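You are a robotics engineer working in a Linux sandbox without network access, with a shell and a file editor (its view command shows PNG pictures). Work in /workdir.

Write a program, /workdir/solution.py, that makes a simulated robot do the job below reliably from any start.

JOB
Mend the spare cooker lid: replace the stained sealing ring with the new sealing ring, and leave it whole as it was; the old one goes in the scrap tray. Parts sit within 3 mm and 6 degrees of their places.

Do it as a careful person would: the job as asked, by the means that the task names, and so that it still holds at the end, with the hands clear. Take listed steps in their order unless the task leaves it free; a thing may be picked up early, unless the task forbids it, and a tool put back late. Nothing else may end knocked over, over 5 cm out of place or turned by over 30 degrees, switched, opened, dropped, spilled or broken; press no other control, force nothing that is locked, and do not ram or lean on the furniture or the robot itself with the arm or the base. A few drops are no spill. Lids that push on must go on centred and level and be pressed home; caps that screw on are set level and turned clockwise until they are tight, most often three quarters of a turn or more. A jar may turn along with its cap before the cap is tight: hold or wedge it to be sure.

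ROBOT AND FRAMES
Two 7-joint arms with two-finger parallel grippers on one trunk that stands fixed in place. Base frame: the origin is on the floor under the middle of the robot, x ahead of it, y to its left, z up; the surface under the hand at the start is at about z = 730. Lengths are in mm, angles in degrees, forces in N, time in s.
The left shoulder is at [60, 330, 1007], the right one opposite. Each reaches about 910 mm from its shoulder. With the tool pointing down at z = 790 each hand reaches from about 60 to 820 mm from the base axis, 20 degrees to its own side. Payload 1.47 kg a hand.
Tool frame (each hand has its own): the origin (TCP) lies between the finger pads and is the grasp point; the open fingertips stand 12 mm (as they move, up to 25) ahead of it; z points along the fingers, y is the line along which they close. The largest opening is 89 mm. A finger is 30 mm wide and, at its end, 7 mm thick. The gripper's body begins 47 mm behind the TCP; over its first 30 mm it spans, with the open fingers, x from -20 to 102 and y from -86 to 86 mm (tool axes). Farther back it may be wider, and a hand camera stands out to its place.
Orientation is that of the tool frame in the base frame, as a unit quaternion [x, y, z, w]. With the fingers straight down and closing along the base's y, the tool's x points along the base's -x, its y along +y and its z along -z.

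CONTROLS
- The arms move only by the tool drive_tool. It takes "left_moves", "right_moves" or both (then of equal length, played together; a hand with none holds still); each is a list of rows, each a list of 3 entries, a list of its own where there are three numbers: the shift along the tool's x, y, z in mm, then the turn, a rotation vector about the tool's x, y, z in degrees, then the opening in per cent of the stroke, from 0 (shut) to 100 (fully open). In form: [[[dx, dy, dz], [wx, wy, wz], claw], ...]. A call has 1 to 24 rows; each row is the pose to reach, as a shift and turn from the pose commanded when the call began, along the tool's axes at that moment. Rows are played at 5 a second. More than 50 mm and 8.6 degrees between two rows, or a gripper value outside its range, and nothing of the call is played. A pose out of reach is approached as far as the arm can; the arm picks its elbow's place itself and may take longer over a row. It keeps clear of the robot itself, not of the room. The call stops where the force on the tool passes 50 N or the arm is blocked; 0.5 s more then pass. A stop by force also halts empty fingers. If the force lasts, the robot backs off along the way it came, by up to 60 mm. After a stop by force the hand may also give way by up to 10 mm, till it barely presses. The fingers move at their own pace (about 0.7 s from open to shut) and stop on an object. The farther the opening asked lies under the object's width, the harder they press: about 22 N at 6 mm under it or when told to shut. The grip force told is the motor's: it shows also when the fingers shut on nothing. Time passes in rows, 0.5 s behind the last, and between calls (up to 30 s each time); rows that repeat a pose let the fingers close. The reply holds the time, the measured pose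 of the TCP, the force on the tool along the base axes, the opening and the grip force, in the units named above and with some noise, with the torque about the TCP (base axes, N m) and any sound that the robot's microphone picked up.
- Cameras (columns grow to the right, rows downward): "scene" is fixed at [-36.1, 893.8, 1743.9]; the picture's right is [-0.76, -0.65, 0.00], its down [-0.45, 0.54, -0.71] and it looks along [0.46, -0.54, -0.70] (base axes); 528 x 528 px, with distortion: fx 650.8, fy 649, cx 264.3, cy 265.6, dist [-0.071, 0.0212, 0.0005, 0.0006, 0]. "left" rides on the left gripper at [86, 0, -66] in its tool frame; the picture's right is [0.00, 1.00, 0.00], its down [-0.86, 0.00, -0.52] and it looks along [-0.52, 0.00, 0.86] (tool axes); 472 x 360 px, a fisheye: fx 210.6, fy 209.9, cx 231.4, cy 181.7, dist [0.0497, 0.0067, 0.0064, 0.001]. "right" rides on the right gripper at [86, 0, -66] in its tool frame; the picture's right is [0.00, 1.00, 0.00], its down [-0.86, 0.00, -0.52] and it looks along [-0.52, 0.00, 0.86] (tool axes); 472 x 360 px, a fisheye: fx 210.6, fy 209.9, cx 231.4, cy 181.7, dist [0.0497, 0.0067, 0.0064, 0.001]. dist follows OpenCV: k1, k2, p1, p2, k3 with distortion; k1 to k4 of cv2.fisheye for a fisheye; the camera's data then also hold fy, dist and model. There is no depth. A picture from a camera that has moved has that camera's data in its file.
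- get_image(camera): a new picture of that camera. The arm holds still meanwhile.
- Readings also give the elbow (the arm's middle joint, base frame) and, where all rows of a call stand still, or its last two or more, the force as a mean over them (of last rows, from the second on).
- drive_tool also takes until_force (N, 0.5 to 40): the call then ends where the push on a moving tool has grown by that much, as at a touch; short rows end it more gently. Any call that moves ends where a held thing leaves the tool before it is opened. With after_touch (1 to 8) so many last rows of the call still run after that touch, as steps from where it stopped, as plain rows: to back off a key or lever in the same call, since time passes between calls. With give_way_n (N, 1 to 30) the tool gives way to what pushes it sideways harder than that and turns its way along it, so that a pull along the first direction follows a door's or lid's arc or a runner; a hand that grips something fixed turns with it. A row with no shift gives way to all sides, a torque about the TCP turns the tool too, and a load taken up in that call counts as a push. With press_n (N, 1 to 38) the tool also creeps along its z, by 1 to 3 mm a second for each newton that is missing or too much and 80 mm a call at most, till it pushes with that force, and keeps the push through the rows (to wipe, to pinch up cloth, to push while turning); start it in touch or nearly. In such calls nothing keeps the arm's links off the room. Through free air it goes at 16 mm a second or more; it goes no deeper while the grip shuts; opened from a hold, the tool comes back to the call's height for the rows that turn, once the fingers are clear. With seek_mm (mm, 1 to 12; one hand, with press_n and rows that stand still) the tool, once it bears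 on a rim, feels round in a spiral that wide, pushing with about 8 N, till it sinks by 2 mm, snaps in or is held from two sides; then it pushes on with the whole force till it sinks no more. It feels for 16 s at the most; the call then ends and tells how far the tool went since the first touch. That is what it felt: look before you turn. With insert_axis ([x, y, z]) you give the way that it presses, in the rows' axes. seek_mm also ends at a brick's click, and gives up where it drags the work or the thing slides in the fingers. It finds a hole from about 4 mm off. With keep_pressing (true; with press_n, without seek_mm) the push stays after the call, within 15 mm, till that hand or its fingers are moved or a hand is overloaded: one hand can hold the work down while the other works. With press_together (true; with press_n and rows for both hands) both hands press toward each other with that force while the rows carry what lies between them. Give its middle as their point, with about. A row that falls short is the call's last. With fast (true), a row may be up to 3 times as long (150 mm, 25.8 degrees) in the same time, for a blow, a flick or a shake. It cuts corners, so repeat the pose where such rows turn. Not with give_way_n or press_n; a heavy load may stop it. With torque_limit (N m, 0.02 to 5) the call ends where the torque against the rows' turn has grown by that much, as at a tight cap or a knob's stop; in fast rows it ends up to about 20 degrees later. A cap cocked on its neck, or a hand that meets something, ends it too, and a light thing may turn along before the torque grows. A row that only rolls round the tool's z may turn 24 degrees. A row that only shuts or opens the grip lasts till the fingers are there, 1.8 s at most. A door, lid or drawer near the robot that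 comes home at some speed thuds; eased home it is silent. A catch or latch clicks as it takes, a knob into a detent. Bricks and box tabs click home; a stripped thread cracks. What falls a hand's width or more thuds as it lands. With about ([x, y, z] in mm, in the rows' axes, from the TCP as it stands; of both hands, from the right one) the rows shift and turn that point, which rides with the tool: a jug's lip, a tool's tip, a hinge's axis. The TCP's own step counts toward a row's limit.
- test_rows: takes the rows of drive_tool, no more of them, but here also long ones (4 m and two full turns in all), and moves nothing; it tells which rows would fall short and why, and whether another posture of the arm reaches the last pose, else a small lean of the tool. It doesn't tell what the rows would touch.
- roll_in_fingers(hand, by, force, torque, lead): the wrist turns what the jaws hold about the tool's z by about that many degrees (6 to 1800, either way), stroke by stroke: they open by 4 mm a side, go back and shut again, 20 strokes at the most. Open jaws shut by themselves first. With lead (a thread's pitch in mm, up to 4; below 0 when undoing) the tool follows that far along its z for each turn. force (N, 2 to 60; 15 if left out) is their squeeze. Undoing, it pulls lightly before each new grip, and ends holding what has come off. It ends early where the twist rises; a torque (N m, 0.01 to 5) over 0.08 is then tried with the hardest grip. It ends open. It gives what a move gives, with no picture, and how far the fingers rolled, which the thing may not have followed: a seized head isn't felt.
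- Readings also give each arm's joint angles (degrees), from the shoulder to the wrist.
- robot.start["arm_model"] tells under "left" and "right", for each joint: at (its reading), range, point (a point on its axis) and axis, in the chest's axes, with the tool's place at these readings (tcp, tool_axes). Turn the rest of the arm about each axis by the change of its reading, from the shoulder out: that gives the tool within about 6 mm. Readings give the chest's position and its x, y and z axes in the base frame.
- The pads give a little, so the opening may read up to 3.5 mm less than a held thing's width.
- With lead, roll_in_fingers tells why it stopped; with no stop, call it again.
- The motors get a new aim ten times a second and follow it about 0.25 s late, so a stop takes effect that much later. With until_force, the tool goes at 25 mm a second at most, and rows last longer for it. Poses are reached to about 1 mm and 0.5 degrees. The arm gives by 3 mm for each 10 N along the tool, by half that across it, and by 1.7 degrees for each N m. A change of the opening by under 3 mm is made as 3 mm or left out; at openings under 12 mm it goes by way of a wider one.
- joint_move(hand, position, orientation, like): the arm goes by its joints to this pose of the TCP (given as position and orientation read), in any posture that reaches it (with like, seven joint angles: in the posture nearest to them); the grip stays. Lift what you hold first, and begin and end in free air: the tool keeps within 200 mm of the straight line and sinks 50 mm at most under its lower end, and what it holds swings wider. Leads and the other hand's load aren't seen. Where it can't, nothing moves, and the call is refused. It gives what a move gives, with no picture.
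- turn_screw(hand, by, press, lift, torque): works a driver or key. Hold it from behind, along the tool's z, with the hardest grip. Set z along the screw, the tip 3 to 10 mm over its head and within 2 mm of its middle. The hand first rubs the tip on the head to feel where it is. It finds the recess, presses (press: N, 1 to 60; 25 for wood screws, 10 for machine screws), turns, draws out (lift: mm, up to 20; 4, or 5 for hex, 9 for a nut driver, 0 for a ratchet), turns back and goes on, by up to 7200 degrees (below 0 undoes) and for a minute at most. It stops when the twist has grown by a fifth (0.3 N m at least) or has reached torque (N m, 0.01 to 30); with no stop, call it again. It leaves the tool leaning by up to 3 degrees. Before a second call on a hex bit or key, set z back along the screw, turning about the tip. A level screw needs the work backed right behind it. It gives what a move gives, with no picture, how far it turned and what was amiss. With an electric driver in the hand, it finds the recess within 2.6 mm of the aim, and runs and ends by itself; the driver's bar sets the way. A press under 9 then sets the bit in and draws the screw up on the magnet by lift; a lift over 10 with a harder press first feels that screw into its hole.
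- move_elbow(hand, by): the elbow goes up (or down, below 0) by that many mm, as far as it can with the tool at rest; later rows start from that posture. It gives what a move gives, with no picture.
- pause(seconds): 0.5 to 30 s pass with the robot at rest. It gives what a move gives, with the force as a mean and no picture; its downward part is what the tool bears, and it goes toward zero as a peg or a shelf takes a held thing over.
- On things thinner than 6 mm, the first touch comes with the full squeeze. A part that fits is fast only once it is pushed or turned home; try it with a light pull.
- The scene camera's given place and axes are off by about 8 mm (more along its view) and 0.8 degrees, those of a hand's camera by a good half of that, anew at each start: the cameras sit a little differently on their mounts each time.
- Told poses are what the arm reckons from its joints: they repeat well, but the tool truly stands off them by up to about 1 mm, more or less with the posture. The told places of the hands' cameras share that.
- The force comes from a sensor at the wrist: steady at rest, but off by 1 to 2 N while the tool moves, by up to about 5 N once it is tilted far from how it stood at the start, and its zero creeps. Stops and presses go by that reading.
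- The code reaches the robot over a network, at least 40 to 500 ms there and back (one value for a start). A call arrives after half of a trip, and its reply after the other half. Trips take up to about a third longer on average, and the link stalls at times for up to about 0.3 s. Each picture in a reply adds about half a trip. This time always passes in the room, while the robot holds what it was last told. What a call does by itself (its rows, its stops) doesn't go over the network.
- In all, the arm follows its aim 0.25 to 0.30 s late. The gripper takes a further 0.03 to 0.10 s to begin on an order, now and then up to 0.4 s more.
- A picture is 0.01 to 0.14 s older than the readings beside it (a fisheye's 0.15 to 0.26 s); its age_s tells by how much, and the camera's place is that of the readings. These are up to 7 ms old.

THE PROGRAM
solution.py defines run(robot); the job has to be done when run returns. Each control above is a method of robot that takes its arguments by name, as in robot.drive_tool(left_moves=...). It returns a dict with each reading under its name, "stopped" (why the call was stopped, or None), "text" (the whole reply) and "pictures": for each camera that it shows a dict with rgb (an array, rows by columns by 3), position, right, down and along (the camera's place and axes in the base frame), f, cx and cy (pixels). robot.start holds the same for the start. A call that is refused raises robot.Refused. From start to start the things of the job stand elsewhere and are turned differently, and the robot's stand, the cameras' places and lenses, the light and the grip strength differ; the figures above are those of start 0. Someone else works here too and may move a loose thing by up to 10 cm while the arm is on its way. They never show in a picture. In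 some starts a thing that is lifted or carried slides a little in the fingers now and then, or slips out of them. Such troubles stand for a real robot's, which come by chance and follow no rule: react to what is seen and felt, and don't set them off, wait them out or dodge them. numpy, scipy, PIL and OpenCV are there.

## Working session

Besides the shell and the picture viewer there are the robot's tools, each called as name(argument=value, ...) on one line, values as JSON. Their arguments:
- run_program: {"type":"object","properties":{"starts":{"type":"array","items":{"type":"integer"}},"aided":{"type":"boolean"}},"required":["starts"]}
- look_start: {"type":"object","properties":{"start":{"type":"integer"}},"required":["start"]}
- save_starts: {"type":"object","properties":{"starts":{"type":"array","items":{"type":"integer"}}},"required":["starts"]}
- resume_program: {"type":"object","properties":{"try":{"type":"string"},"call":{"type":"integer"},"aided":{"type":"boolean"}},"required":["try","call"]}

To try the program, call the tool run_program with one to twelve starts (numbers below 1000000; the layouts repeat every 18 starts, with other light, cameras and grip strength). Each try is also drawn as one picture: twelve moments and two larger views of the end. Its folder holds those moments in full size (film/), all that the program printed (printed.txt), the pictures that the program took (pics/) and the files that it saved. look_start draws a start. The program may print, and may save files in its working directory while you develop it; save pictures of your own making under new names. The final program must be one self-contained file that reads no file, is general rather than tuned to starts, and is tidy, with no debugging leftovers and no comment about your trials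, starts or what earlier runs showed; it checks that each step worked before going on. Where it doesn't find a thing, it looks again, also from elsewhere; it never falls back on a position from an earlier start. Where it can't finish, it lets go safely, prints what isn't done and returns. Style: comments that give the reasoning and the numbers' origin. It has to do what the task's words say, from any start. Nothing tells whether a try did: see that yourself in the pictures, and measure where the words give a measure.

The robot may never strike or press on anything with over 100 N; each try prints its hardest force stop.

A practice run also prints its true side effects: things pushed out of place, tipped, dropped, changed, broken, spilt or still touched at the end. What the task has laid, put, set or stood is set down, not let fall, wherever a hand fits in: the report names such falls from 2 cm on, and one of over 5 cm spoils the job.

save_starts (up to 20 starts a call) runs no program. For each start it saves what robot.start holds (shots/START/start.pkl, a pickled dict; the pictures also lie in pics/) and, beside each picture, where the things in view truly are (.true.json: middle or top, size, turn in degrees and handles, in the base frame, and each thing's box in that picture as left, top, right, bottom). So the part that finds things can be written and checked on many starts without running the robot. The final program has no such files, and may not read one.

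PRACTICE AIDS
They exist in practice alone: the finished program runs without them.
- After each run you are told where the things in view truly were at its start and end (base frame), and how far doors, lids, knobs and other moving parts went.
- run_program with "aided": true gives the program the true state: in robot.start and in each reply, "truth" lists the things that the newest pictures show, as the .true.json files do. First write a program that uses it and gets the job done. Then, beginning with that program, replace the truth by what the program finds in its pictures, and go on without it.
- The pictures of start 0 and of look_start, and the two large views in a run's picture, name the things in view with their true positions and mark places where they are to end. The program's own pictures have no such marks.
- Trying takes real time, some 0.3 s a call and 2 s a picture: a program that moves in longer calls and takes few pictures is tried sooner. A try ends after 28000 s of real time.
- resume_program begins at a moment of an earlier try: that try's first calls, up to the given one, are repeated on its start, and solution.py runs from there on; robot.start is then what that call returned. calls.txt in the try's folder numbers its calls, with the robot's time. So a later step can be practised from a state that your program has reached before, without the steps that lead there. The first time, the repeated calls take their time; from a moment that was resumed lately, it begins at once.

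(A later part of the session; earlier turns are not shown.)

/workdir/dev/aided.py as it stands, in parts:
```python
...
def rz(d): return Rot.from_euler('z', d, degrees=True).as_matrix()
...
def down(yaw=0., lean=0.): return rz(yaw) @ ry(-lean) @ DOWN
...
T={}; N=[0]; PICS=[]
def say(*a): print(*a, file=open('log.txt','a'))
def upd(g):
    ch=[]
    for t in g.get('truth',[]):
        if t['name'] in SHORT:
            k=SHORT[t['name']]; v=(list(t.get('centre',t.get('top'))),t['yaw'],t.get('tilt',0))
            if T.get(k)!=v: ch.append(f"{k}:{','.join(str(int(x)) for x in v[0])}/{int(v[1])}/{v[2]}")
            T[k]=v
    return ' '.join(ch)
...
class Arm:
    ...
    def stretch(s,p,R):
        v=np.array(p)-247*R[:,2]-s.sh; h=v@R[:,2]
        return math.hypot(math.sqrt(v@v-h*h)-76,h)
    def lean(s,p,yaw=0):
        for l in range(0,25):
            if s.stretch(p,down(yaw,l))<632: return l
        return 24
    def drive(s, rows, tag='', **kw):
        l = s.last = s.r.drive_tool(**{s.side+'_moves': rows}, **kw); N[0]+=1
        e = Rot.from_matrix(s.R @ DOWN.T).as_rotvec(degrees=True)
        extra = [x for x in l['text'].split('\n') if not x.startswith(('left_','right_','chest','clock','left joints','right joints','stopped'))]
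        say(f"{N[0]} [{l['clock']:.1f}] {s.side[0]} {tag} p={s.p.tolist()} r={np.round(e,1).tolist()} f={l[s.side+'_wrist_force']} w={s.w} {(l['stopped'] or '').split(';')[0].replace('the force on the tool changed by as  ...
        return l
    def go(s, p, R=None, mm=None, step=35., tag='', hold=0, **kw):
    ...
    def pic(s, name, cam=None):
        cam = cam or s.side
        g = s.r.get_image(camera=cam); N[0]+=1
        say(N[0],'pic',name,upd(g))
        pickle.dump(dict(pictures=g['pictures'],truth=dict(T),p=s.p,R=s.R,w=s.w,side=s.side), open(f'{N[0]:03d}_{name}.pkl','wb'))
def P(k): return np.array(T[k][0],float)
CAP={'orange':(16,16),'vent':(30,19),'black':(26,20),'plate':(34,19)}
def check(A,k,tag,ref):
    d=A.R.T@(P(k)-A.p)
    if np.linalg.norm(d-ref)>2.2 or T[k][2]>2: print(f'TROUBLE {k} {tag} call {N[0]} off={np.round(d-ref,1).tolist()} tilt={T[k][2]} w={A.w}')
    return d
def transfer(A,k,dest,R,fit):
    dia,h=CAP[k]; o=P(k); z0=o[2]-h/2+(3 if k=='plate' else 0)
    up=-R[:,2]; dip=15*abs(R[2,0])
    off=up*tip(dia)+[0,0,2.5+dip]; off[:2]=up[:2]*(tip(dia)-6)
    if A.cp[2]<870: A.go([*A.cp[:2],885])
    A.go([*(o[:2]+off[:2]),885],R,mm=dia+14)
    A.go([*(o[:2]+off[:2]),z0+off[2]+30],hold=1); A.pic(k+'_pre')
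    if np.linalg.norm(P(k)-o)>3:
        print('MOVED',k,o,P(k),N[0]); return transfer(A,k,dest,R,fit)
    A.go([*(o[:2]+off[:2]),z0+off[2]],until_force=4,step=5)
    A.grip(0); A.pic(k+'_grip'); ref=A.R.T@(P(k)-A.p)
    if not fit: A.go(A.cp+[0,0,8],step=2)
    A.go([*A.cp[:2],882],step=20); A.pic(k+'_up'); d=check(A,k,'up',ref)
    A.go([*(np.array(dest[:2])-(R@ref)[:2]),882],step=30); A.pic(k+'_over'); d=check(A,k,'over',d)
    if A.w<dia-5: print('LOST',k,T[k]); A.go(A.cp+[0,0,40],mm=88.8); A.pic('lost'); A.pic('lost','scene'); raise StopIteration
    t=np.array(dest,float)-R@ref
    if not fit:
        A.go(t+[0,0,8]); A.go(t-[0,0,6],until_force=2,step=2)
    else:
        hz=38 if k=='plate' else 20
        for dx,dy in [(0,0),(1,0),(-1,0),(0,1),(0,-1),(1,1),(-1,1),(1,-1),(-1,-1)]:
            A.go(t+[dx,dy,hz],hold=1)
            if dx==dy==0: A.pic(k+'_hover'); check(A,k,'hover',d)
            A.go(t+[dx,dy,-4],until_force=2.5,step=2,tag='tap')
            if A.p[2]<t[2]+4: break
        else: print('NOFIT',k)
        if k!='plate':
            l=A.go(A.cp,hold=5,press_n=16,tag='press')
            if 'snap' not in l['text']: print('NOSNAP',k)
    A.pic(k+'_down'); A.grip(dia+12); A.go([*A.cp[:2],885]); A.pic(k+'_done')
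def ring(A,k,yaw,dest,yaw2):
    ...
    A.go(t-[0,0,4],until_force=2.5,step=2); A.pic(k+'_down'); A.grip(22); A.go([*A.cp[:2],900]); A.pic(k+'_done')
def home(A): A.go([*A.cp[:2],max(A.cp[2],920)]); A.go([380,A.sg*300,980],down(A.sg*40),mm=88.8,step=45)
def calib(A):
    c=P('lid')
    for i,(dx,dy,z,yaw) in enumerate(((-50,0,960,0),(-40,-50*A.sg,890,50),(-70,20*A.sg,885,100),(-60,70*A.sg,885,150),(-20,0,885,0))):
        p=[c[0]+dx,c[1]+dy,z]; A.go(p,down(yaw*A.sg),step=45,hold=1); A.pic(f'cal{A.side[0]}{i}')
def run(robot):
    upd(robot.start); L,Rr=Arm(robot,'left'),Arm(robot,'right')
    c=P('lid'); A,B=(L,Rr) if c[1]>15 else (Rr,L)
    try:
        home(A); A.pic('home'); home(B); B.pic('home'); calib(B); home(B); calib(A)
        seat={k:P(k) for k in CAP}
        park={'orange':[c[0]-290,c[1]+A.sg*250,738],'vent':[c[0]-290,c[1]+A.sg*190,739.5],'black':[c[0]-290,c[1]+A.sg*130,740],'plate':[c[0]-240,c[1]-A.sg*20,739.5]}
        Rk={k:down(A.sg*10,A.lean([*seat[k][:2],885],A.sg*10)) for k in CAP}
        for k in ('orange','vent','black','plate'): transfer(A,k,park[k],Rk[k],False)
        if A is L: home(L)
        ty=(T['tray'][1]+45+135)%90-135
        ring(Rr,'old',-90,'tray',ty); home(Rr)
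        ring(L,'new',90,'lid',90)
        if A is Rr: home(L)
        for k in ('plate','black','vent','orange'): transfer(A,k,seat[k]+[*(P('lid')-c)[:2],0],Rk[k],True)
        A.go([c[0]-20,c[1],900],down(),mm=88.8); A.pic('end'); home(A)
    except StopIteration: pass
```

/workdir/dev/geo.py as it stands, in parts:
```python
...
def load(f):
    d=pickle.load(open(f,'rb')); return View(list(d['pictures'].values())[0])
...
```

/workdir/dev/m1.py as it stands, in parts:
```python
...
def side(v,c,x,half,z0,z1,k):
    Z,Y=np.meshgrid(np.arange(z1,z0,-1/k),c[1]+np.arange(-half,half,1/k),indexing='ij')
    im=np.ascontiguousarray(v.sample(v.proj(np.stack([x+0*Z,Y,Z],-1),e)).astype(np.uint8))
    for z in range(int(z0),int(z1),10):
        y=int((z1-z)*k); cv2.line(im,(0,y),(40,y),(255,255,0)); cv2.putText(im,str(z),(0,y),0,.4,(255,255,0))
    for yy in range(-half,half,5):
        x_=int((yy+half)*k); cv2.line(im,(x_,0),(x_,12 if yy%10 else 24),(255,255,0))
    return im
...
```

run_program(starts=[1,2,3,4,15,16], aided=true)

```text
start 1: the program ran to its end; ended at 355 s after 273 calls; force stops 0; side effects: none; picture: runs/008_start1/film.png
truly, at the start (base frame, mm): new sealing ring middle [689.0, 219.0, 738.0], turned -68.0 degrees; liner plate middle [700.0, -60.0, 814.0], turned -90.0 degrees; liner retaining cap middle [700.0, -60.0, 833.0], turned -90.0 degrees; vent shield middle [700.0, -4.0, 817.0], turned -90.0 degrees; float valve cap middle [740.0, -100.0, 815.0], turned -90.0 degrees; stained sealing ring middle [700.0, -60.0, 796.0], turned -90.0 degrees; scrap top [640.0, -350.0, 734.0], turned -98.0 degrees; spare cooker lid middle [700.0, -60.0, 787.0], turned -90.0 degrees; scrap tray middle [640.0, -350.0, 740.0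], turned -98.0 degrees
truly, at the end (base frame, mm): new sealing ring middle [701.0, -60.0, 796.0], turned -68.0 degrees; liner plate middle [701.0, -60.0, 826.0], turned -77.0 degrees; liner retaining cap middle [476.0, 46.0, 743.0], turned 154.0 degrees; vent shield middle [699.0, -6.0, 833.0], turned -86.0 degrees; float valve cap middle [739.0, -101.0, 829.0], turned -85.0 degrees; stained sealing ring middle [639.0, -350.0, 742.0], turned -53.0 degrees; scrap top [640.0, -350.0, 734.0], turned -98.0 degrees; scrap tray middle [640.0, -350.0, 740.0], turned -98.0 degrees; spare cooker lid middle [700.0, -60.0, 787.0], turned -90.0 degrees
NOFIT plate
NOFIT black
NOSNAP black
TROUBLE vent hover call 213 off=[-1.6, -0.9, -1.3] tilt=1 w=29.1
NOFIT vent
NOSNAP vent
NOFIT orange
NOSNAP orange

start 2: the program ran to its end; ended at 47 s after 42 calls; force stops 0; side effects: none; picture: runs/008_start2/film.png
truly, at the start (base frame, mm): new sealing ring middle [631.0, 294.0, 738.0], turned 117.0 degrees; liner plate middle [650.0, -60.0, 814.0], turned -90.0 degrees; liner retaining cap middle [650.0, -60.0, 833.0], turned -90.0 degrees; vent shield middle [650.0, -4.0, 817.0], turned -90.0 degrees; float valve cap middle [690.0, -100.0, 815.0], turned -90.0 degrees; stained sealing ring middle [650.0, -60.0, 796.0], turned -90.0 degrees; scrap top [587.0, -329.0, 734.0], turned -89.0 degrees; scrap tray middle [587.0, -329.0, 740.0], turned -89.0 degrees; spare cooker lid middle [650.0, -60.0, 787.0], turned -90.0 degrees
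truly, at the end (base frame, mm): new sealing ring middle [631.0, 294.0, 738.0], turned 117.0 degrees; liner plate middle [650.0, -60.0, 814.0], turned -90.0 degrees; liner retaining cap middle [650.0, -60.0, 833.0], turned -90.0 degrees; vent shield middle [650.0, -4.0, 817.0], turned -90.0 degrees; float valve cap middle [690.0, -100.0, 815.0], turned -90.0 degrees; stained sealing ring middle [650.0, -60.0, 796.0], turned -90.0 degrees; scrap top [587.0, -329.0, 734.0], turned -89.0 degrees; scrap tray middle [587.0, -329.0, 740.0], turned -89.0 degrees; spare cooker lid middle [650.0, -60.0, 787.0], turned -90.0 degrees
TROUBLE orange up call 37 off=[0.8, 0.8, 13.3] tilt=0 w=0.0
TROUBLE orange over call 39 off=[-316.7, 224.1, -1.5] tilt=0 w=0.0
LOST orange ([690.0, -100.0, 815.0], -90.0, 0)

start 3: the program ran to its end; ended at 266 s after 219 calls; force stops 0; side effects: none; picture: runs/008_start3/film.png
truly, at the start (base frame, mm): new sealing ring middle [582.0, 326.0, 738.0], turned 45.0 degrees; liner plate middle [600.0, 40.0, 814.0], turned -90.0 degrees; liner retaining cap middle [600.0, 40.0, 833.0], turned -90.0 degrees; vent shield middle [600.0, 96.0, 817.0], turned -90.0 degrees; float valve cap middle [640.0, 0.0, 815.0], turned -90.0 degrees; stained sealing ring middle [600.0, 40.0, 796.0], turned -90.0 degrees; scrap top [660.0, -247.0, 734.0], turned -88.0 degrees; spare cooker lid middle [600.0, 40.0, 787.0], turned -90.0 degrees
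truly, at the end (base frame, mm): new sealing ring middle [599.0, 39.0, 796.0], turned 45.0 degrees; liner plate middle [600.0, 40.0, 814.0], turned -90.0 degrees; liner retaining cap middle [599.0, 40.0, 833.0], turned -91.0 degrees; vent shield middle [599.0, 96.0, 817.0], turned -91.0 degrees; float valve cap middle [639.0, 0.0, 815.0], turned -92.0 degrees; stained sealing ring middle [660.0, -247.0, 742.0], turned -133.0 degrees; scrap top [660.0, -247.0, 734.0], turned -88.0 degrees; scrap tray middle [660.0, -247.0, 740.0], turned -88.0 degrees; spare cooker lid middle [599.0, 40.0, 787.0], turned -90.0 degrees

start 4: the program ran to its end; ended at 262 s after 204 calls; force stops 0; side effects: none; picture: runs/008_start4/film.png
truly, at the start (base frame, mm): new sealing ring middle [483.0, 330.0, 738.0], turned -121.0 degrees; liner plate middle [550.0, -10.0, 814.0], turned -90.0 degrees; liner retaining cap middle [550.0, -10.0, 833.0], turned -90.0 degrees; vent shield middle [550.0, 46.0, 817.0], turned -90.0 degrees; float valve cap middle [590.0, -50.0, 815.0], turned -90.0 degrees; stained sealing ring middle [550.0, -10.0, 796.0], turned -90.0 degrees; scrap top [524.0, -322.0, 734.0], turned -111.0 degrees; scrap tray middle [524.0, -322.0, 740.0], turned -111.0 degrees; spare cooker lid middle [550.0, -10.0, 787.0], turned -90.0 degrees
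truly, at the end (base frame, mm): new sealing ring middle [550.0, -10.0, 796.0], turned -121.0 degrees; liner plate middle [550.0, -10.0, 814.0], turned -90.0 degrees; liner retaining cap middle [550.0, -10.0, 833.0], turned -89.0 degrees; vent shield middle [550.0, 46.0, 817.0], turned -89.0 degrees; float valve cap middle [260.0, -260.0, 738.0], turned -89.0 degrees; stained sealing ring middle [525.0, -322.0, 742.0], turned -66.0 degrees; scrap top [524.0, -322.0, 734.0], turned -111.0 degrees; spare cooker lid middle [550.0, -10.0, 787.0], turned -90.0 degrees; leaflet middle [831.0, 102.0, 863.0], turned -81.0 degrees; scrap tray middle [524.0, -322.0, 740.0], turned -111.0 degrees
TROUBLE orange up call 199 off=[-0.2, 0.2, 107.9] tilt=0 w=0.0
TROUBLE orange over call 201 off=[287.9, -264.0, 2.8] tilt=0 w=0.0
LOST orange ([260.0, -260.0, 738.0], -89.0, 0)

start 15: the program ran to its end; ended at 250 s after 208 calls; force stops 0; side effects: none; picture: runs/008_start15/film.png
truly, at the start (base frame, mm): new sealing ring middle [614.0, 411.0, 738.0], turned 104.0 degrees; liner plate middle [700.0, 90.0, 814.0], turned -90.0 degrees; liner retaining cap middle [700.0, 90.0, 833.0], turned -90.0 degrees; vent shield middle [700.0, 146.0, 817.0], turned -90.0 degrees; float valve cap middle [740.0, 50.0, 815.0], turned -90.0 degrees; stained sealing ring middle [700.0, 90.0, 796.0], turned -90.0 degrees; scrap top [712.0, -200.0, 734.0], turned -80.0 degrees; spare cooker lid middle [700.0, 90.0, 787.0], turned -90.0 degrees; scrap tray middle [712.0, -200.0, 740.0], turned -80.0 degrees
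truly, at the end (base frame, mm): new sealing ring middle [699.0, 88.0, 796.0], turned 103.0 degrees; liner plate middle [701.0, 90.0, 814.0], turned -91.0 degrees; liner retaining cap middle [700.0, 89.0, 833.0], turned -92.0 degrees; vent shield middle [701.0, 145.0, 817.0], turned -91.0 degrees; float valve cap middle [533.0, 357.0, 738.0], turned -6.0 degrees; stained sealing ring middle [712.0, -200.0, 742.0], turned -125.0 degrees; scrap top [712.0, -200.0, 734.0], turned -80.0 degrees; spare cooker lid middle [700.0, 89.0, 787.0], turned -90.0 degrees; scrap tray middle [712.0, -200.0, 740.0], turned -80.0 degrees
TROUBLE orange over call 205 off=[3.3, 128.0, 124.5] tilt=90 w=0.0
LOST orange ([535.0, 357.0, 738.0], 1.0, 90)

start 16: the program ran to its end; ended at 258 s after 217 calls; force stops 0; side effects: none; picture: runs/008_start16/film.png
truly, at the start (base frame, mm): new sealing ring middle [600.0, 266.0, 738.0], turned -54.0 degrees; liner plate middle [550.0, -60.0, 814.0], turned -90.0 degrees; liner retaining cap middle [550.0, -60.0, 833.0], turned -90.0 degrees; vent shield middle [550.0, -4.0, 817.0], turned -90.0 degrees; float valve cap middle [590.0, -100.0, 815.0], turned -90.0 degrees; stained sealing ring middle [550.0, -60.0, 796.0], turned -90.0 degrees; scrap top [550.0, -354.0, 734.0], turned -102.0 degrees; scrap tray middle [550.0, -354.0, 740.0], turned -102.0 degrees; spare cooker lid middle [550.0, -60.0, 787.0], turned -90.0 degrees; leaflet middle [838.0, -152.0, 863.0], turned -83.0 degrees
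truly, at the end (base frame, mm): new sealing ring middle [550.0, -60.0, 796.0], turned -55.0 degrees; liner plate middle [551.0, -59.0, 814.0], turned -89.0 degrees; liner retaining cap middle [550.0, -59.0, 833.0], turned -89.0 degrees; vent shield middle [550.0, -3.0, 817.0], turned -89.0 degrees; float valve cap middle [591.0, -99.0, 815.0], turned -84.0 degrees; stained sealing ring middle [550.0, -354.0, 742.0], turned -56.0 degrees; scrap top [550.0, -354.0, 734.0], turned -102.0 degrees; scrap tray middle [550.0, -354.0, 740.0], turned -102.0 degrees; spare cooker lid middle [550.0, -59.0, 787.0], turned -89.0 degrees; vent weight middle [348.0, 635.0, 750.0], turned -90.0 degrees
```

```bash
cd /workdir; ls runs; grep -h -c 'out of reach' runs/*/log.txt | tr '\n' ' '
```

```text
002_start0
003_start0
004_start0
005_start0
006_start0
007_start0
008_start1
008_start15
008_start16
008_start2
008_start3
008_start4
0 0 0 0 4 4 0 5 0 1 
```

```bash
cd /workdir; c(){ awk -v a=$2 -v b=$3 '$1>=a && $1<=b' runs/$1/log.txt | sed -E 's/stopped in row ([0-9]+) \([a-z]+ hand\)/row\1/; s/, /,/g' | cut -c1-260; echo; }; c 008_start2 31 39; c 008_start4 193 201; c 008_start15 197 208; grep -h 'out of reach' runs/008_start{1,2,4}/log.txt | cut -c1-260; grep -E 'plate' runs/008_start1/log.txt | sed -E 's/f=\[[^]]*\]//; s/stopped in row ([0-9]+) \([a-z]+ hand\)/row\1/; s/, /,/g' | cut -c1-170 | head -42 | tail -32
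```

```text
31 pic orange_pre 
32 [36.3] r  p=[673.5,-89.1,868.7] r=[-0.3,0.0,-3.1] f=[0.4,0.0,0.6] w=30.4 row4: TOUCH  
33 [37.5] r grip p=[672.9,-88.2,868.6] r=[-0.3,0.0,-3.1] f=[0.1,0.3,0.0] w=0.0   
34 pic orange_grip 
35 [39.1] r  p=[673.2,-88.0,876.0] r=[-0.3,0.0,-3.1] f=[0.1,0.1,-0.1] w=0.0   
36 [40.7] r  p=[673.6,-89.1,881.9] r=[-0.3,0.0,-2.6] f=[0.0,0.1,0.0] w=0.0   
37 pic orange_up 
38 [44.9] r  p=[345.4,-295.7,881.7] r=[-0.3,0.0,-3.1] f=[-0.1,0.2,-0.1] w=0.0   
39 pic orange_over 

193 [251.1] r  p=[259.5,-259.1,783.8] r=[-0.1,0.5,-10.0] f=[0.2,-0.2,-0.1] w=30.2   
194 pic orange_pre 
195 [252.7] r  p=[259.3,-259.1,774.0] r=[-0.1,0.3,-10.0] f=[0.2,-0.2,-0.1] w=30.2  ["right hand out of reach,approached as far as the arm can: row 3 (row 3: the arm would meet the robot's body; short by 4.0 mm and 0.0 degrees)"] 
196 [254.2] r grip p=[259.2,-259.1,773.9] r=[-0.1,0.3,-10.0] f=[0.2,-0.5,-0.1] w=0.0   
197 pic orange_grip 
198 [256.3] r  p=[258.4,-259.6,881.8] r=[0.1,-0.1,-10.0] f=[0.0,-0.2,-0.3] w=0.0   
199 pic orange_up 
200 [260.0] r  p=[589.0,-50.0,883.4] r=[0.0,0.2,-10.1] f=[0.0,-0.5,0.1] w=0.0   
201 pic orange_over 

197 [241.7] l  p=[404.5,340.9,787.6] r=[1.0,-10.2,9.8] f=[-0.4,0.0,0.1] w=30.4  ['hardest press of base,trunk or arm so far: 38 N','stops so far: 2'] 
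198 pic orange_pre 
199 [243.6] l  p=[404.9,339.7,758.7] r=[1.1,-10.2,9.8] f=[-0.4,0.1,0.0] w=30.4  ['hardest press of base,trunk or arm so far: 38 N','stops so far: 2'] 
200 [244.8] l grip p=[404.8,339.8,758.6] r=[1.1,-10.2,9.8] f=[-0.5,0.3,0.0] w=14.1  ['hardest press of base,trunk or arm so far: 38 N','stops so far: 2'] orange:410,341,739/-96/1
201 pic orange_grip 
202 [246.9] l  p=[406.5,339.1,881.1] r=[1.1,-10.1,9.7] f=[-0.3,0.3,-0.3] w=13.4  ['hardest press of base,trunk or arm so far: 38 N','stops so far: 2'] orange:411,340,861/-96/1
203 pic orange_up orange:411,340,862/-96/1
204 [248.7] l  p=[534.0,226.2,879.6] r=[1.1,-10.1,9.8] f=[-0.1,0.2,0.0] w=0.0 row6: the held thing left the tool ['heard: thud','hardest press of base,trunk or arm so far: 38 N','stops so far: 2'] orange:534,357,738/-3/89
205 pic orange_over orange:535,357,738/1/90
206 [249.8] l  p=[533.7,226.1,919.7] r=[1.0,-10.2,9.8] f=[-0.3,0.3,-0.4] w=89.0  ['hardest press of base,trunk or arm so far: 38 N','stops so far: 2'] orange:533,357,738/-6/87
207 pic lost 
208 pic lost 

7 [9.1] l  p=[640.5, -48.1, 959.9] r=[-0.1, 0.2, 1.3] f=[0.3, 0.1, -0.3] w=88.7  ['left hand out of reach, approached as far as the arm can: row 11 (row 11: the arm is stretched; short by 15.0 mm and 1.0 degrees)'] 
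9 [10.2] l  p=[640.6, -52.2, 954.6] r=[-0.2, 0.0, 4.7] f=[0.2, 0.7, -0.5] w=88.7  ['left hand out of reach, approached as far as the arm can: row 1 (row 1: the arm is stretched; short by 7.0 mm and 3.0 degrees)'] 
15 [20.1] l  p=[669.0, -40.0, 884.7] r=[0.0, -0.2, 39.6] f=[0.4, 0.1, -0.4] w=88.7  ['left hand out of reach, approached as far as the arm can: row 15 (row 15: the arm is stretched; short by 6.0 mm and 8.0 degrees)'] 
17 [21.4] l  p=[667.7, -40.0, 901.9] r=[-0.2, -0.5, 39.6] f=[0.1, 0.0, -0.4] w=88.7  ['left hand out of reach, approached as far as the arm can: row 2 (row 2: the arm is stretched; short by 18.0 mm and 0.0 degrees)'] 
21 [29.1] r  p=[600.1, -55.6, 953.8] r=[0.1, -0.3, -3.8] f=[0.2, -0.1, -0.2] w=88.9  ['right hand out of reach, approached as far as the arm can: row 1 (row 1: joint 7 at its end (1 is at the shoulder); short by 5.0 mm and 3.0 degrees)'] 
23 [30.1] r  p=[600.0, -55.3, 953.7] r=[0.2, 0.0, -3.8] f=[0.0, 0.0, -0.1] w=88.9  ['right hand out of reach, approached as far as the arm can: row 1 (row 1: joint 7 at its end (1 is at the shoulder); short by 6.0 mm and 7.0 degrees)'] 
25 [31.1] r  p=[599.9, -55.4, 953.6] r=[0.2, 0.0, -3.8] f=[0.1, 0.0, 0.0] w=88.9  ['right hand out of reach, approached as far as the arm can: row 1 (row 1: joint 7 at its end (1 is at the shoulder); short by 5.0 mm and 8.0 degrees)'] 
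29 [33.8] r  p=[650.6, -74.8, 885.2] r=[-0.3, 0.1, -3.2] f=[0.3, -0.1, 0.1] w=30.4  ['right hand out of reach, approached as far as the arm can: row 2 (row 2: joint 7 at its end (1 is at the shoulder); short by 22.0 mm and 3.0 degrees)'] 
30 [34.8] r  p=[669.9, -86.9, 874.5] r=[-0.3, 0.0, -3.1] f=[0.2, 0.2, 0.0] w=30.4  ['right hand out of reach, approached as far as the arm can: row 2 (row 2: joint 7 at its end (1 is at the shoulder); short by 26.0 mm and 0.0 degrees)'] 
195 [252.7] r  p=[259.3, -259.1, 774.0] r=[-0.1, 0.3, -10.0] f=[0.2, -0.2, -0.1] w=30.2  ["right hand out of reach, approached as far as the arm can: row 3 (row 3: the arm would meet the robot's body; short by 4.0 mm and 0.0 degrees)"] 
96 pic plate_done 
137 pic plate_pre 
139 [177.3] r grip p=[459.9,-39.1,760.3] r=[-0.3,0.0,-9.8]  w=33.2   plate:460,-39,739/-90/0
140 pic plate_grip plate:460,-39,740/-90/0
141 [179.8] r  p=[460.1,-39.3,881.7] r=[-0.3,0.0,-9.8]  w=33.2   plate:461,-39,861/-90/0
142 pic plate_up 
143 [182.5] r  p=[699.9,-59.0,881.2] r=[-0.3,0.0,-9.8]  w=31.3   plate:701,-59,860/-77/1
144 pic plate_over plate:701,-59,860/-77/0
145 [183.8] r  p=[699.2,-59.1,872.1] r=[-0.3,0.0,-9.8]  w=31.3   plate:700,-59,851/-77/1
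146 pic plate_hover 
147 [187.2] r tap p=[700.1,-59.2,850.8] r=[-0.3,0.0,-9.8]  w=31.3 row13: TOUCH  plate:701,-59,830/-77/0
148 [188.4] r  p=[700.6,-60.8,872.8] r=[-0.5,0.0,-9.8]  w=31.3   plate:701,-61,852/-77/0
149 [190.5] r tap p=[700.5,-60.5,861.2] r=[-0.5,0.0,-9.8]  w=31.3 row7: TOUCH  plate:701,-61,840/-77/0
150 [191.6] r  p=[698.6,-60.2,873.1] r=[-0.5,0.0,-9.8]  w=31.3   plate:699,-60,852/-77/0
151 [194.9] r tap p=[698.7,-59.7,850.7] r=[-0.3,0.0,-9.6]  w=31.3 row13: TOUCH  plate:699,-60,830/-77/0
152 [195.9] r  p=[700.1,-59.5,872.1] r=[-0.3,0.0,-9.8]  w=31.3   plate:701,-60,851/-77/0
153 [199.1] r tap p=[700.5,-60.1,850.5] r=[-0.3,0.0,-9.8]  w=31.3 row13: TOUCH  plate:701,-60,830/-77/0
154 [200.2] r  p=[699.4,-61.0,872.3] r=[-0.5,0.0,-9.6]  w=31.3   plate:700,-61,852/-77/0
155 [203.7] r tap p=[700.0,-60.6,850.3] r=[-0.1,0.0,-9.8]  w=31.3 row14: TOUCH  plate:701,-61,829/-77/0
156 [204.7] r  p=[700.8,-59.7,872.6] r=[-0.2,0.0,-9.8]  w=31.3   new:701,-60,796/-68/0 plate:702,-60,852/-77/0
157 [206.5] r tap p=[700.4,-58.9,864.8] r=[-0.2,0.0,-9.6]  w=31.3 row6: TOUCH  plate:701,-59,844/-77/0
158 [207.6] r  p=[698.9,-59.5,871.9] r=[-0.2,0.0,-9.6]  w=31.3   plate:700,-60,851/-77/0
159 [210.3] r tap p=[699.1,-59.6,855.2] r=[-0.1,0.0,-9.6]  w=31.3 row11: TOUCH  plate:700,-60,829/-77/0
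160 [211.4] r  p=[701.2,-61.4,872.1] r=[-0.2,0.0,-9.8]  w=31.3   plate:702,-61,846/-77/0
161 [212.8] r tap p=[701.1,-61.4,869.7] r=[-0.2,0.0,-9.6]  w=31.3 row4: TOUCH  plate:702,-61,844/-77/0
162 [213.9] r  p=[699.0,-61.1,872.1] r=[-0.2,0.0,-9.6]  w=31.3   plate:700,-61,846/-77/0
163 [216.8] r tap p=[699.1,-60.4,854.9] r=[-0.1,0.0,-9.6]  w=31.3 row11: TOUCH  plate:700,-60,829/-77/0
164 pic plate_down 
165 [218.6] r grip p=[698.2,-60.7,854.9] r=[-0.1,0.0,-9.6]  w=45.9   plate:699,-60,826/-78/8
167 pic plate_done 
196 [258.2] r tap p=[699.2,-62.0,865.0] r=[-0.3,0.0,-10.0]  w=25.1 row5: TOUCH  plate:700,-60,826/-78/8 black:699,-62,847/-86/0
197 [260.1] r press p=[700.8,-61.6,864.1] r=[0.0,-0.5,-9.9]  w=25.7   plate:701,-59,827/-78/6 black:701,-62,847/-84/3
```

```bash
cd /workdir; c(){ awk -v a=$2 -v b=$3 '$1>=a && $1<=b' runs/$1/log.txt | sed -E 's/stopped in row ([0-9]+) \([a-z]+ hand\)/row\1/; s/, /,/g' | cut -c1-300; echo; }; n=$(grep -m1 'hardest press' runs/008_start15/log.txt | cut -d' ' -f1); c 008_start15 $((n-3)) $((n+2)); n=$(grep -m1 'stops so far: 2' runs/008_start15/log.txt | cut -d' ' -f1); c 008_start15 $((n-1)) $((n+1)); grep -l 'hardest press' runs/008*/log.txt; grep -h -E 'stopped' runs/008*/log.txt | grep -v TOUCH | cut -c1-250; c 008_start2 22 30 | cut -c1-140; grep -h "tap" runs/008_start{3,4,15,16}/log.txt | wc -l
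```

```text
15 [19.4] r  p=[660.3,56.9,883.9] r=[0.2,-0.1,-67.3] f=[0.0,0.5,-0.3] w=89.0  ['right hand out of reach,approached as far as the arm can: row 11 (row 11: the arm is stretched; short by 4.0 mm and 4.0 degrees)'] 
16 pic calr4 
17 [20.7] r  p=[658.1,56.4,893.1] r=[0.2,-0.1,-67.3] f=[-0.4,-0.2,0.4] w=89.0  ['right hand out of reach,approached as far as the arm can: row 1 (row 1: the arm is stretched; short by 10.0 mm and 0.0 degrees)'] 
18 [25.1] r  p=[446.3,-210.9,954.3] r=[0.2,-0.6,-45.3] f=[-0.1,0.2,0.0] w=89.0 row10: the arm was blocked (forearm on something outside) ['the right forearm leant on something,up to 92 N','hardest press of base,trunk or arm so far: 38 N','stops so far: 1'] 
19 [27.5] l  p=[648.9,89.1,958.6] r=[0.1,0.1,0.0] f=[0.0,0.3,-0.8] w=89.0  ['hardest press of base,trunk or arm so far: 38 N','stops so far: 1'] 
20 pic call0 

116 [137.9] r  p=[635.0,-147.1,919.7] r=[-0.0,-0.1,-125.0] f=[0.0,0.1,0.0] w=22.4  ['hardest press of base,trunk or arm so far: 38 N','stops so far: 1'] 
117 [141.0] r  p=[469.0,-244.0,956.6] r=[0.1,-0.5,-69.3] f=[-0.1,0.2,0.0] w=89.0 row9: the arm was blocked (forearm on something outside) ['the right forearm leant on something,up to 62 N','hardest press of base,trunk or arm so far: 38 N','stops so far: 2'] 
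118 [143.0] l  p=[521.4,410.8,889.6] r=[0.3,0.3,89.5] f=[0.4,0.0,0.0] w=26.2  ['hardest press of base,trunk or arm so far: 38 N','stops so far: 2'] 

runs/008_start15/log.txt
18 [25.1] r  p=[446.3, -210.9, 954.3] r=[0.2, -0.6, -45.3] f=[-0.1, 0.2, 0.0] w=89.0 stopped in row 10 (right hand): the arm was blocked (forearm on something outside) ['the right forearm leant on something, up to 92 N', 'hardest press of base, trunk
117 [141.0] r  p=[469.0, -244.0, 956.6] r=[0.1, -0.5, -69.3] f=[-0.1, 0.2, 0.0] w=89.0 stopped in row 9 (right hand): the arm was blocked (forearm on something outside) ['the right forearm leant on something, up to 62 N', 'hardest press of base, trun
204 [248.7] l  p=[534.0, 226.2, 879.6] r=[1.1, -10.1, 9.8] f=[-0.1, 0.2, 0.0] w=0.0 stopped in row 6 (left hand): the held thing left the tool ['heard: thud', 'hardest press of base, trunk or arm so far: 38 N', 'stops so far: 2'] orange:534,357,738/-
22 pic calr1 
23 [30.1] r  p=[600.0,-55.3,953.7] r=[0.2,0.0,-3.8] f=[0.0,0.0,-0.1] w=88.9  ['right hand out of reach,approached as far as the arm can: row
24 pic calr2 
25 [31.1] r  p=[599.9,-55.4,953.6] r=[0.2,0.0,-3.8] f=[0.1,0.0,0.0] w=88.9  ['right hand out of reach,approached as far as the arm can: row 
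26 pic calr3 
27 [32.5] r  p=[630.3,-60.5,885.0] r=[-0.2,0.1,0.2] f=[0.1,0.0,0.1] w=88.9   
28 pic calr4 
29 [33.8] r  p=[650.6,-74.8,885.2] r=[-0.3,0.1,-3.2] f=[0.3,-0.1,0.1] w=30.4  ['right hand out of reach,approached as far as the arm can: ro
30 [34.8] r  p=[669.9,-86.9,874.5] r=[-0.3,0.0,-3.1] f=[0.2,0.2,0.0] w=30.4  ['right hand out of reach,approached as far as the arm can: row

29
```

```bash
cd /workdir; python3 - <<'EOF'
import pickle
for s in range(18):
    d=pickle.load(open(f'shots/{s}/start.pkl','rb'))
    print(s,[int(x) for x in d['left_joint angles']],[int(x) for x in d['right_joint angles']],[int(x) for x in d['right_elbow']])
EOF
python3 - <<'EOF'
s=open('/workdir/dev/aided.py').read()
s=s[:s.index('def run(robot)')]
s=s.replace("f={l[s.side+'_wrist_force']}","f={l[s.side+'_wrist_force']} q={[int(x) for x in l[s.side+'_joint angles']]} e={[int(x) for x in l[s.side+'_elbow']]}")
s+='''
def jm(A,p,R,like):
    l=A.last=A.r.joint_move(hand=A.side,position=list(map(float,p)),orientation=Rot.from_matrix(R).as_quat().tolist(),like=like); N[0]+=1
    A.cp,A.cR=A.p,A.R
    say(N[0],l['clock'],'JM',A.p,l[A.side+'_joint angles'],l[A.side+'_elbow'],l['stopped'])
def run(robot):
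    upd(robot.start); L,A=Arm(robot,'left'),Arm(robot,'right')
    jm(A,[450,-250,980],down(-60),[12,-10,0,90,0,90,-110])
    for p,y in (([450,-250,980],-150),([450,-250,980],-60),([600,-60,885],-20),([600,-60,885],-120),([600,-60,885],-20),([350,-60,885],-20),([350,-60,760],-20),([350,-60,885],-20),([600,-60,885],-20),([450,-250,980],-60)):
        A.go(p,down(y),step=45)
    l=robot.move_elbow(hand='right',by=50); say(l['right_joint angles'],l['right_elbow'],l['clock'])
    t=robot.test_rows(right_moves=[[[0,0,0],[0,0,100],100],[[-500,0,0],[0,0,100],100]]); say(t)
    jm(L,[450,250,980],down(60),[12,-10,0,90,0,90,-110])
    for p,y in (([450,250,980],150),([450,250,980],60),([600,60,885],20),([350,60,885],20),([450,250,980],60)):
        L.go(p,down(y),step=45)
'''
open('/workdir/solution.py','w').write(s)
EOF
```

```text
0 [62, -18, -34, 119, -10, 76, -147] [46, -15, -8, 110, -2, 85, -141] [45, -356, 1302]
1 [42, -9, -14, 117, -2, 71, -150] [74, -41, -42, 126, -27, 86, -138] [50, -499, 1252]
2 [61, -25, -22, 118, -9, 85, -138] [-100, -28, 84, 107, 29, 76, 156] [136, -207, 1267]
3 [83, -33, -59, 121, -29, 79, -145] [59, -25, -21, 120, -9, 83, -139] [35, -411, 1292]
4 [61, -27, -23, 119, -10, 86, -138] [79, -33, -45, 119, -23, 86, -139] [72, -465, 1272]
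5 [38, -18, -14, 118, -4, 79, -154] [78, -35, -45, 123, -25, 83, -138] [67, -476, 1265]
6 [51, -17, -13, 113, -3, 84, -140] [93, -47, -59, 119, -39, 90, -135] [116, -527, 1222]
7 [37, -22, -16, 127, -6, 74, -155] [64, -30, -25, 119, -12, 87, -137] [34, -433, 1285]
8 [47, -11, -19, 112, -3, 78, -150] [63, -35, -24, 121, -14, 91, -137] [20, -457, 1273]
9 [39, -17, -15, 122, -4, 74, -154] [80, -31, -46, 120, -22, 83, -138] [77, -458, 1275]
10 [85, -31, -61, 119, -27, 78, -145] [58, -25, -21, 119, -8, 84, -139] [34, -409, 1293]
11 [52, -29, -17, 119, -8, 88, -142] [83, -18, -50, 119, -14, 72, -141] [94, -394, 1296]
12 [38, -17, -15, 124, -4, 72, -154] [82, -22, -50, 120, -18, 75, -140] [90, -417, 1290]
13 [37, -22, -15, 122, -6, 79, -156] [95, -43, -57, 119, -35, 88, -132] [122, -504, 1240]
14 [39, -15, -14, 122, -3, 71, -153] [80, -31, -46, 117, -22, 85, -139] [77, -455, 1277]
15 [34, -16, -22, 121, -6, 73, -165] [30, -5, 0, 109, 0, 76, -150] [81, -318, 1304]
16 [39, -11, -13, 121, -2, 69, -151] [69, -20, -58, 115, -17, 75, -162] [76, -417, 1291]
17 [52, -24, -27, 119, -11, 83, -151] [82, -22, -49, 118, -17, 77, -140] [90, -414, 1291]
```

run_program(starts=[2])

```text
start 2: the program ran to its end; ended at 45 s after 19 calls; force stops 0; side effects: none; picture: runs/009_start2/film.png
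truly, at the start (base frame, mm): new sealing ring middle [631.0, 294.0, 738.0], turned 117.0 degrees; liner plate middle [650.0, -60.0, 814.0], turned -90.0 degrees; liner retaining cap middle [650.0, -60.0, 833.0], turned -90.0 degrees; vent shield middle [650.0, -4.0, 817.0], turned -90.0 degrees; float valve cap middle [690.0, -100.0, 815.0], turned -90.0 degrees; stained sealing ring middle [650.0, -60.0, 796.0], turned -90.0 degrees; scrap top [587.0, -329.0, 734.0], turned -89.0 degrees; scrap tray middle [587.0, -329.0, 740.0], turned -89.0 degrees; spare cooker lid middle [650.0, -60.0, 787.0], turned -90.0 degrees
truly, at the end (base frame, mm): new sealing ring middle [631.0, 294.0, 738.0], turned 117.0 degrees; liner plate middle [650.0, -60.0, 814.0], turned -90.0 degrees; liner retaining cap middle [650.0, -60.0, 833.0], turned -90.0 degrees; vent shield middle [650.0, -4.0, 817.0], turned -90.0 degrees; float valve cap middle [690.0, -100.0, 815.0], turned -90.0 degrees; stained sealing ring middle [650.0, -60.0, 796.0], turned -90.0 degrees; scrap top [587.0, -329.0, 734.0], turned -89.0 degrees; scrap tray middle [587.0, -329.0, 740.0], turned -89.0 degrees; spare cooker lid middle [650.0, -60.0, 787.0], turned -90.0 degrees; vent weight middle [448.0, 635.0, 750.0], turned -90.0 degrees
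```

```bash
cd /workdir; R=$(ls -dt runs/*|head -1); sed -E 's/f=\[[^]]*\] //; s/, /,/g' $R/log.txt | cut -c1-700
```

```text
1 5.9 JM [ 449.6 -250.3  979.7] [19.4,-14.3,-7.2,129.7,-2.0,64.5,-106.8] [42.0,-344.0,1304.1] None
2 [8.9] r  p=[450.5,-249.6,979.9] r=[-0.0,-0.0,-150.1] q=[9,-14,2,129,0,64,-18] e=[39,-331,1304] w=88.9   
3 [12.0] r  p=[450.2,-249.9,979.8] r=[0.1,0.0,-60.0] q=[19,-14,-6,129,-1,64,-106] e=[41,-343,1304] w=88.9   
4 [14.6] r  p=[600.5,-60.8,886.6] r=[0.2,0.0,-20.1] q=[25,29,1,89,0,60,-132] e=[233,-248,1234] w=88.9   
5 [18.6] r  p=[599.8,-59.2,884.9] r=[0.3,0.1,-120.0] q=[38,30,-15,89,9,60,-38] e=[219,-220,1233] w=88.9   
6 [21.9] r  p=[600.1,-59.8,885.6] r=[0.1,-0.1,-19.9] q=[25,29,1,89,-1,60,-132] e=[232,-247,1234] w=88.9   
7 [23.9] r  p=[349.7,-60.0,884.9] r=[0.1,-0.1,-20.0] q=[32,-7,10,139,1,47,-118] e=[65,-316,1303] w=88.9   
8 [25.1] r  p=[350.2,-60.0,759.5] r=[0.0,0.1,-20.1] q=[36,10,5,144,-2,24,-115] e=[141,-262,1285] w=88.9   
9 [26.5] r  p=[349.7,-59.6,885.1] r=[0.2,-0.1,-20.0] q=[35,-7,7,139,1,47,-118] e=[66,-317,1304] w=88.9   
10 [28.5] r  p=[600.4,-60.0,884.7] r=[0.1,0.0,-20.0] q=[25,30,1,89,0,60,-132] e=[233,-247,1234] w=88.9   
11 [30.5] r  p=[449.7,-250.2,979.9] r=[0.0,-0.2,-60.2] q=[17,-14,-5,129,-1,64,-106] e=[40,-342,1304] w=88.9   
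[17.8,-14.2,-5.6,129.6,-1.7,64.5,-106.9] [41.0,-341.1,1303.9] 31.4
{'stopped': None,'text': 'right hand would fall short: row 2 (row 2: the arm is stretched; short by 51.0 mm and 0.0 degrees; no clear posture reaches the last pose from here; it does with the tool turned by [-13.0,-27.0,0.0] degrees about the base axes)','right hand would fall short': 'row 2 (row 2: the arm is stretched; short by 51.0 mm and 0.0 degrees; no clear posture reaches the last pose from here; it does with the tool turned by [-13.0,-27.0,0.0] degrees about the base axes)','pictures': {}}
12 33.3 JM [450.3 250.1 979.8] [20.3,-14.2,-8.0,129.5,-2.2,64.6,-106.7] [43.2,344.1,1304.1] None
13 [36.3] l  p=[449.8,249.7,980.3] r=[0.2,0.2,150.2] q=[10,-14,1,129,0,64,-18] e=[39,333,1304] w=88.9   
14 [39.3] l  p=[449.8,249.5,980.2] r=[0.0,-0.1,60.1] q=[19,-14,-7,129,-2,64,-106] e=[41,344,1303] w=88.9   
15 [41.2] l  p=[600.9,60.1,885.2] r=[0.0,-0.1,20.3] q=[25,30,1,89,0,60,-132] e=[233,246,1234] w=88.9   
16 [43.2] l  p=[350.1,60.3,884.6] r=[0.0,-0.2,20.3] q=[33,-7,9,139,1,47,-117] e=[65,316,1304] w=88.9   
17 [45.0] l  p=[450.0,250.4,979.9] r=[-0.4,-0.1,60.2] q=[16,-14,-4,129,-1,64,-107] e=[39,340,1304] w=88.9   
```

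```bash
cd /workdir; python3 - <<'EOF'
s=open('dev/aided.py').read()
s=s.replace("f={l[s.side+'_wrist_force']}","f={l[s.side+'_wrist_force']} j7={int(l[s.side+'_joint angles'][6])} ey={int(l[s.side+'_elbow'][1])}")
s=s[:s.index('def home(A)')]
s=s.replace("""        for l in range(0,25):
            if s.stretch(p,down(yaw,l))<632: return l
        return 24""","""        for l in range(0,35):
            if s.stretch(p,down(yaw,-l))<625: return -l
        return -34
    def out(s,p): return math.degrees(math.atan2(p[1]-s.sh[1],p[0]-s.sh[0]))+180*s.sg""")
s=s.replace("if A.w<dia-5: print('LOST',k,T[k]); A.go(A.cp+[0,0,40],mm=88.8); A.pic('lost'); A.pic('lost','scene'); raise StopIteration",
"""if A.w<dia-5:
        A.go(A.cp+[0,0,60],mm=88.8); A.pic('lost'); A.pic('lost','scene'); A.r.pause(seconds=5); N[0]+=1; A.pic('lost'); A.pic('lost','scene'); print('LOST',k,T[k]); raise StopIteration
    ref=d""")
s=s.replace("    A.go([*(np.array(dest[:2])-(R@ref)[:2]),882],step=30); A.pic(k+'_over')","    if fit and k=='plate': R=rz(-90-T[k][1])@R\n    A.go([*(np.array(dest[:2])-(R@ref)[:2]),882],R,step=30); A.pic(k+'_over')")
s=s.replace("    t=np.array(dest,float)-R@ref\n","    if fit and k=='plate': R=rz(-90-T[k][1])@R; A.go(A.cp,R)\n    t=np.array(dest,float)-R@ref\n")
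s=s.replace("if np.linalg.norm(d-ref)>2.2 or T[k][2]>2: print(f'TROUBLE {k} {tag} call {N[0]} off={np.round(d-ref,1).tolist()} tilt={T[k][2]} w={A.w}')",
"""y=T[k][1]-math.degrees(math.atan2(A.R[1,1],A.R[0,1])); dy=0 if tag=='up' else (y-Y[0]+180)%360-180; Y[0]=y
    if np.linalg.norm(d-ref)>2.2 or T[k][2]>2 or abs(dy)>4: print(f'TROUBLE {k} {tag} call {N[0]} off={np.round(d-ref,1).tolist()} dyaw={dy:.0f} tilt={T[k][2]} w={A.w}')""")
s=s.replace("def check(A","Y=[0]\ndef check(A")
s+='''
def home(A):
    if A.cp[2]<920: A.go([*A.cp[:2],920])
    A.go([400,A.sg*260,980],down(A.sg*150),mm=88.8,step=45)
def posture(A):
    l=A.last=A.r.joint_move(hand=A.side,position=[400,A.sg*260,1000],orientation=Rot.from_matrix(down(A.sg*150)).as_quat().tolist(),like=[12,-20,0,130,0,70,-20]); N[0]+=1
    A.cp,A.cR=A.p,A.R; say(N[0],l['clock'],'JM',A.p,l[A.side+'_joint angles'],l['stopped'])
def calib(A):
    c=P('lid'); o=A.out(c)
    for i,(dyaw,z,back) in enumerate(((0,960,60),(95,890,60),(-95,890,60),(0,885,30))):
        yaw=o+dyaw; u=(c-A.sh)*[1,1,0]; u/=np.linalg.norm(u)
        p=np.array([c[0],c[1],z])-u*back
        R=down(yaw)
        for l in range(35):
            R=Rot.from_rotvec(np.cross(u,[0,0,1])*l,degrees=True).as_matrix()@down(yaw)
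            if A.stretch(p,R)<620: break
        if i==2: A.go(p,down(o,A.lean(p,o)),step=45)
        A.go(p,R,step=45,hold=1); A.pic(f'cal{A.side[0]}{i}')
def run(robot):
    upd(robot.start); L,Rr=Arm(robot,'left'),Arm(robot,'right')
    c=P('lid'); A,B=(L,Rr) if c[1]>15 else (Rr,L)
    try:
        posture(A); A.pic('home'); posture(B); B.pic('home'); calib(B); home(B); calib(A)
        seat={k:P(k) for k in CAP}
        park={'orange':[c[0]-180,c[1]-A.sg*100,738],'vent':[c[0]-240,c[1]-A.sg*130,739.5],'black':[c[0]-300,c[1]-A.sg*130,740],'plate':[c[0]-245,c[1]+A.sg*20,739.5]}
        Rk={k:down(A.out(seat[k]),A.lean([*seat[k][:2],885],A.out(seat[k]))) for k in CAP}
        for k in ('orange','vent','black','plate'): transfer(A,k,park[k],Rk[k],False)
        if A is L: home(L)
        ty=(T['tray'][1]+45+150)%90-150
        ring(Rr,'old',-90,'tray',ty); home(Rr)
        ring(L,'new',90,'lid',90)
        if A is Rr: home(L)
        for k in ('plate','black','vent','orange'): transfer(A,k,seat[k]+[*(P('lid')-c)[:2],0],Rk[k],True)
        p=[c[0]-30,c[1],900]; A.go(p,down(A.out(c),A.lean(p,A.out(c))),mm=88.8); A.pic('end'); home(A)
    except StopIteration: pass
'''
open('dev/aided2.py','w').write(s); open('solution.py','w').write(s)
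EOF
```

```text
(no output)
```

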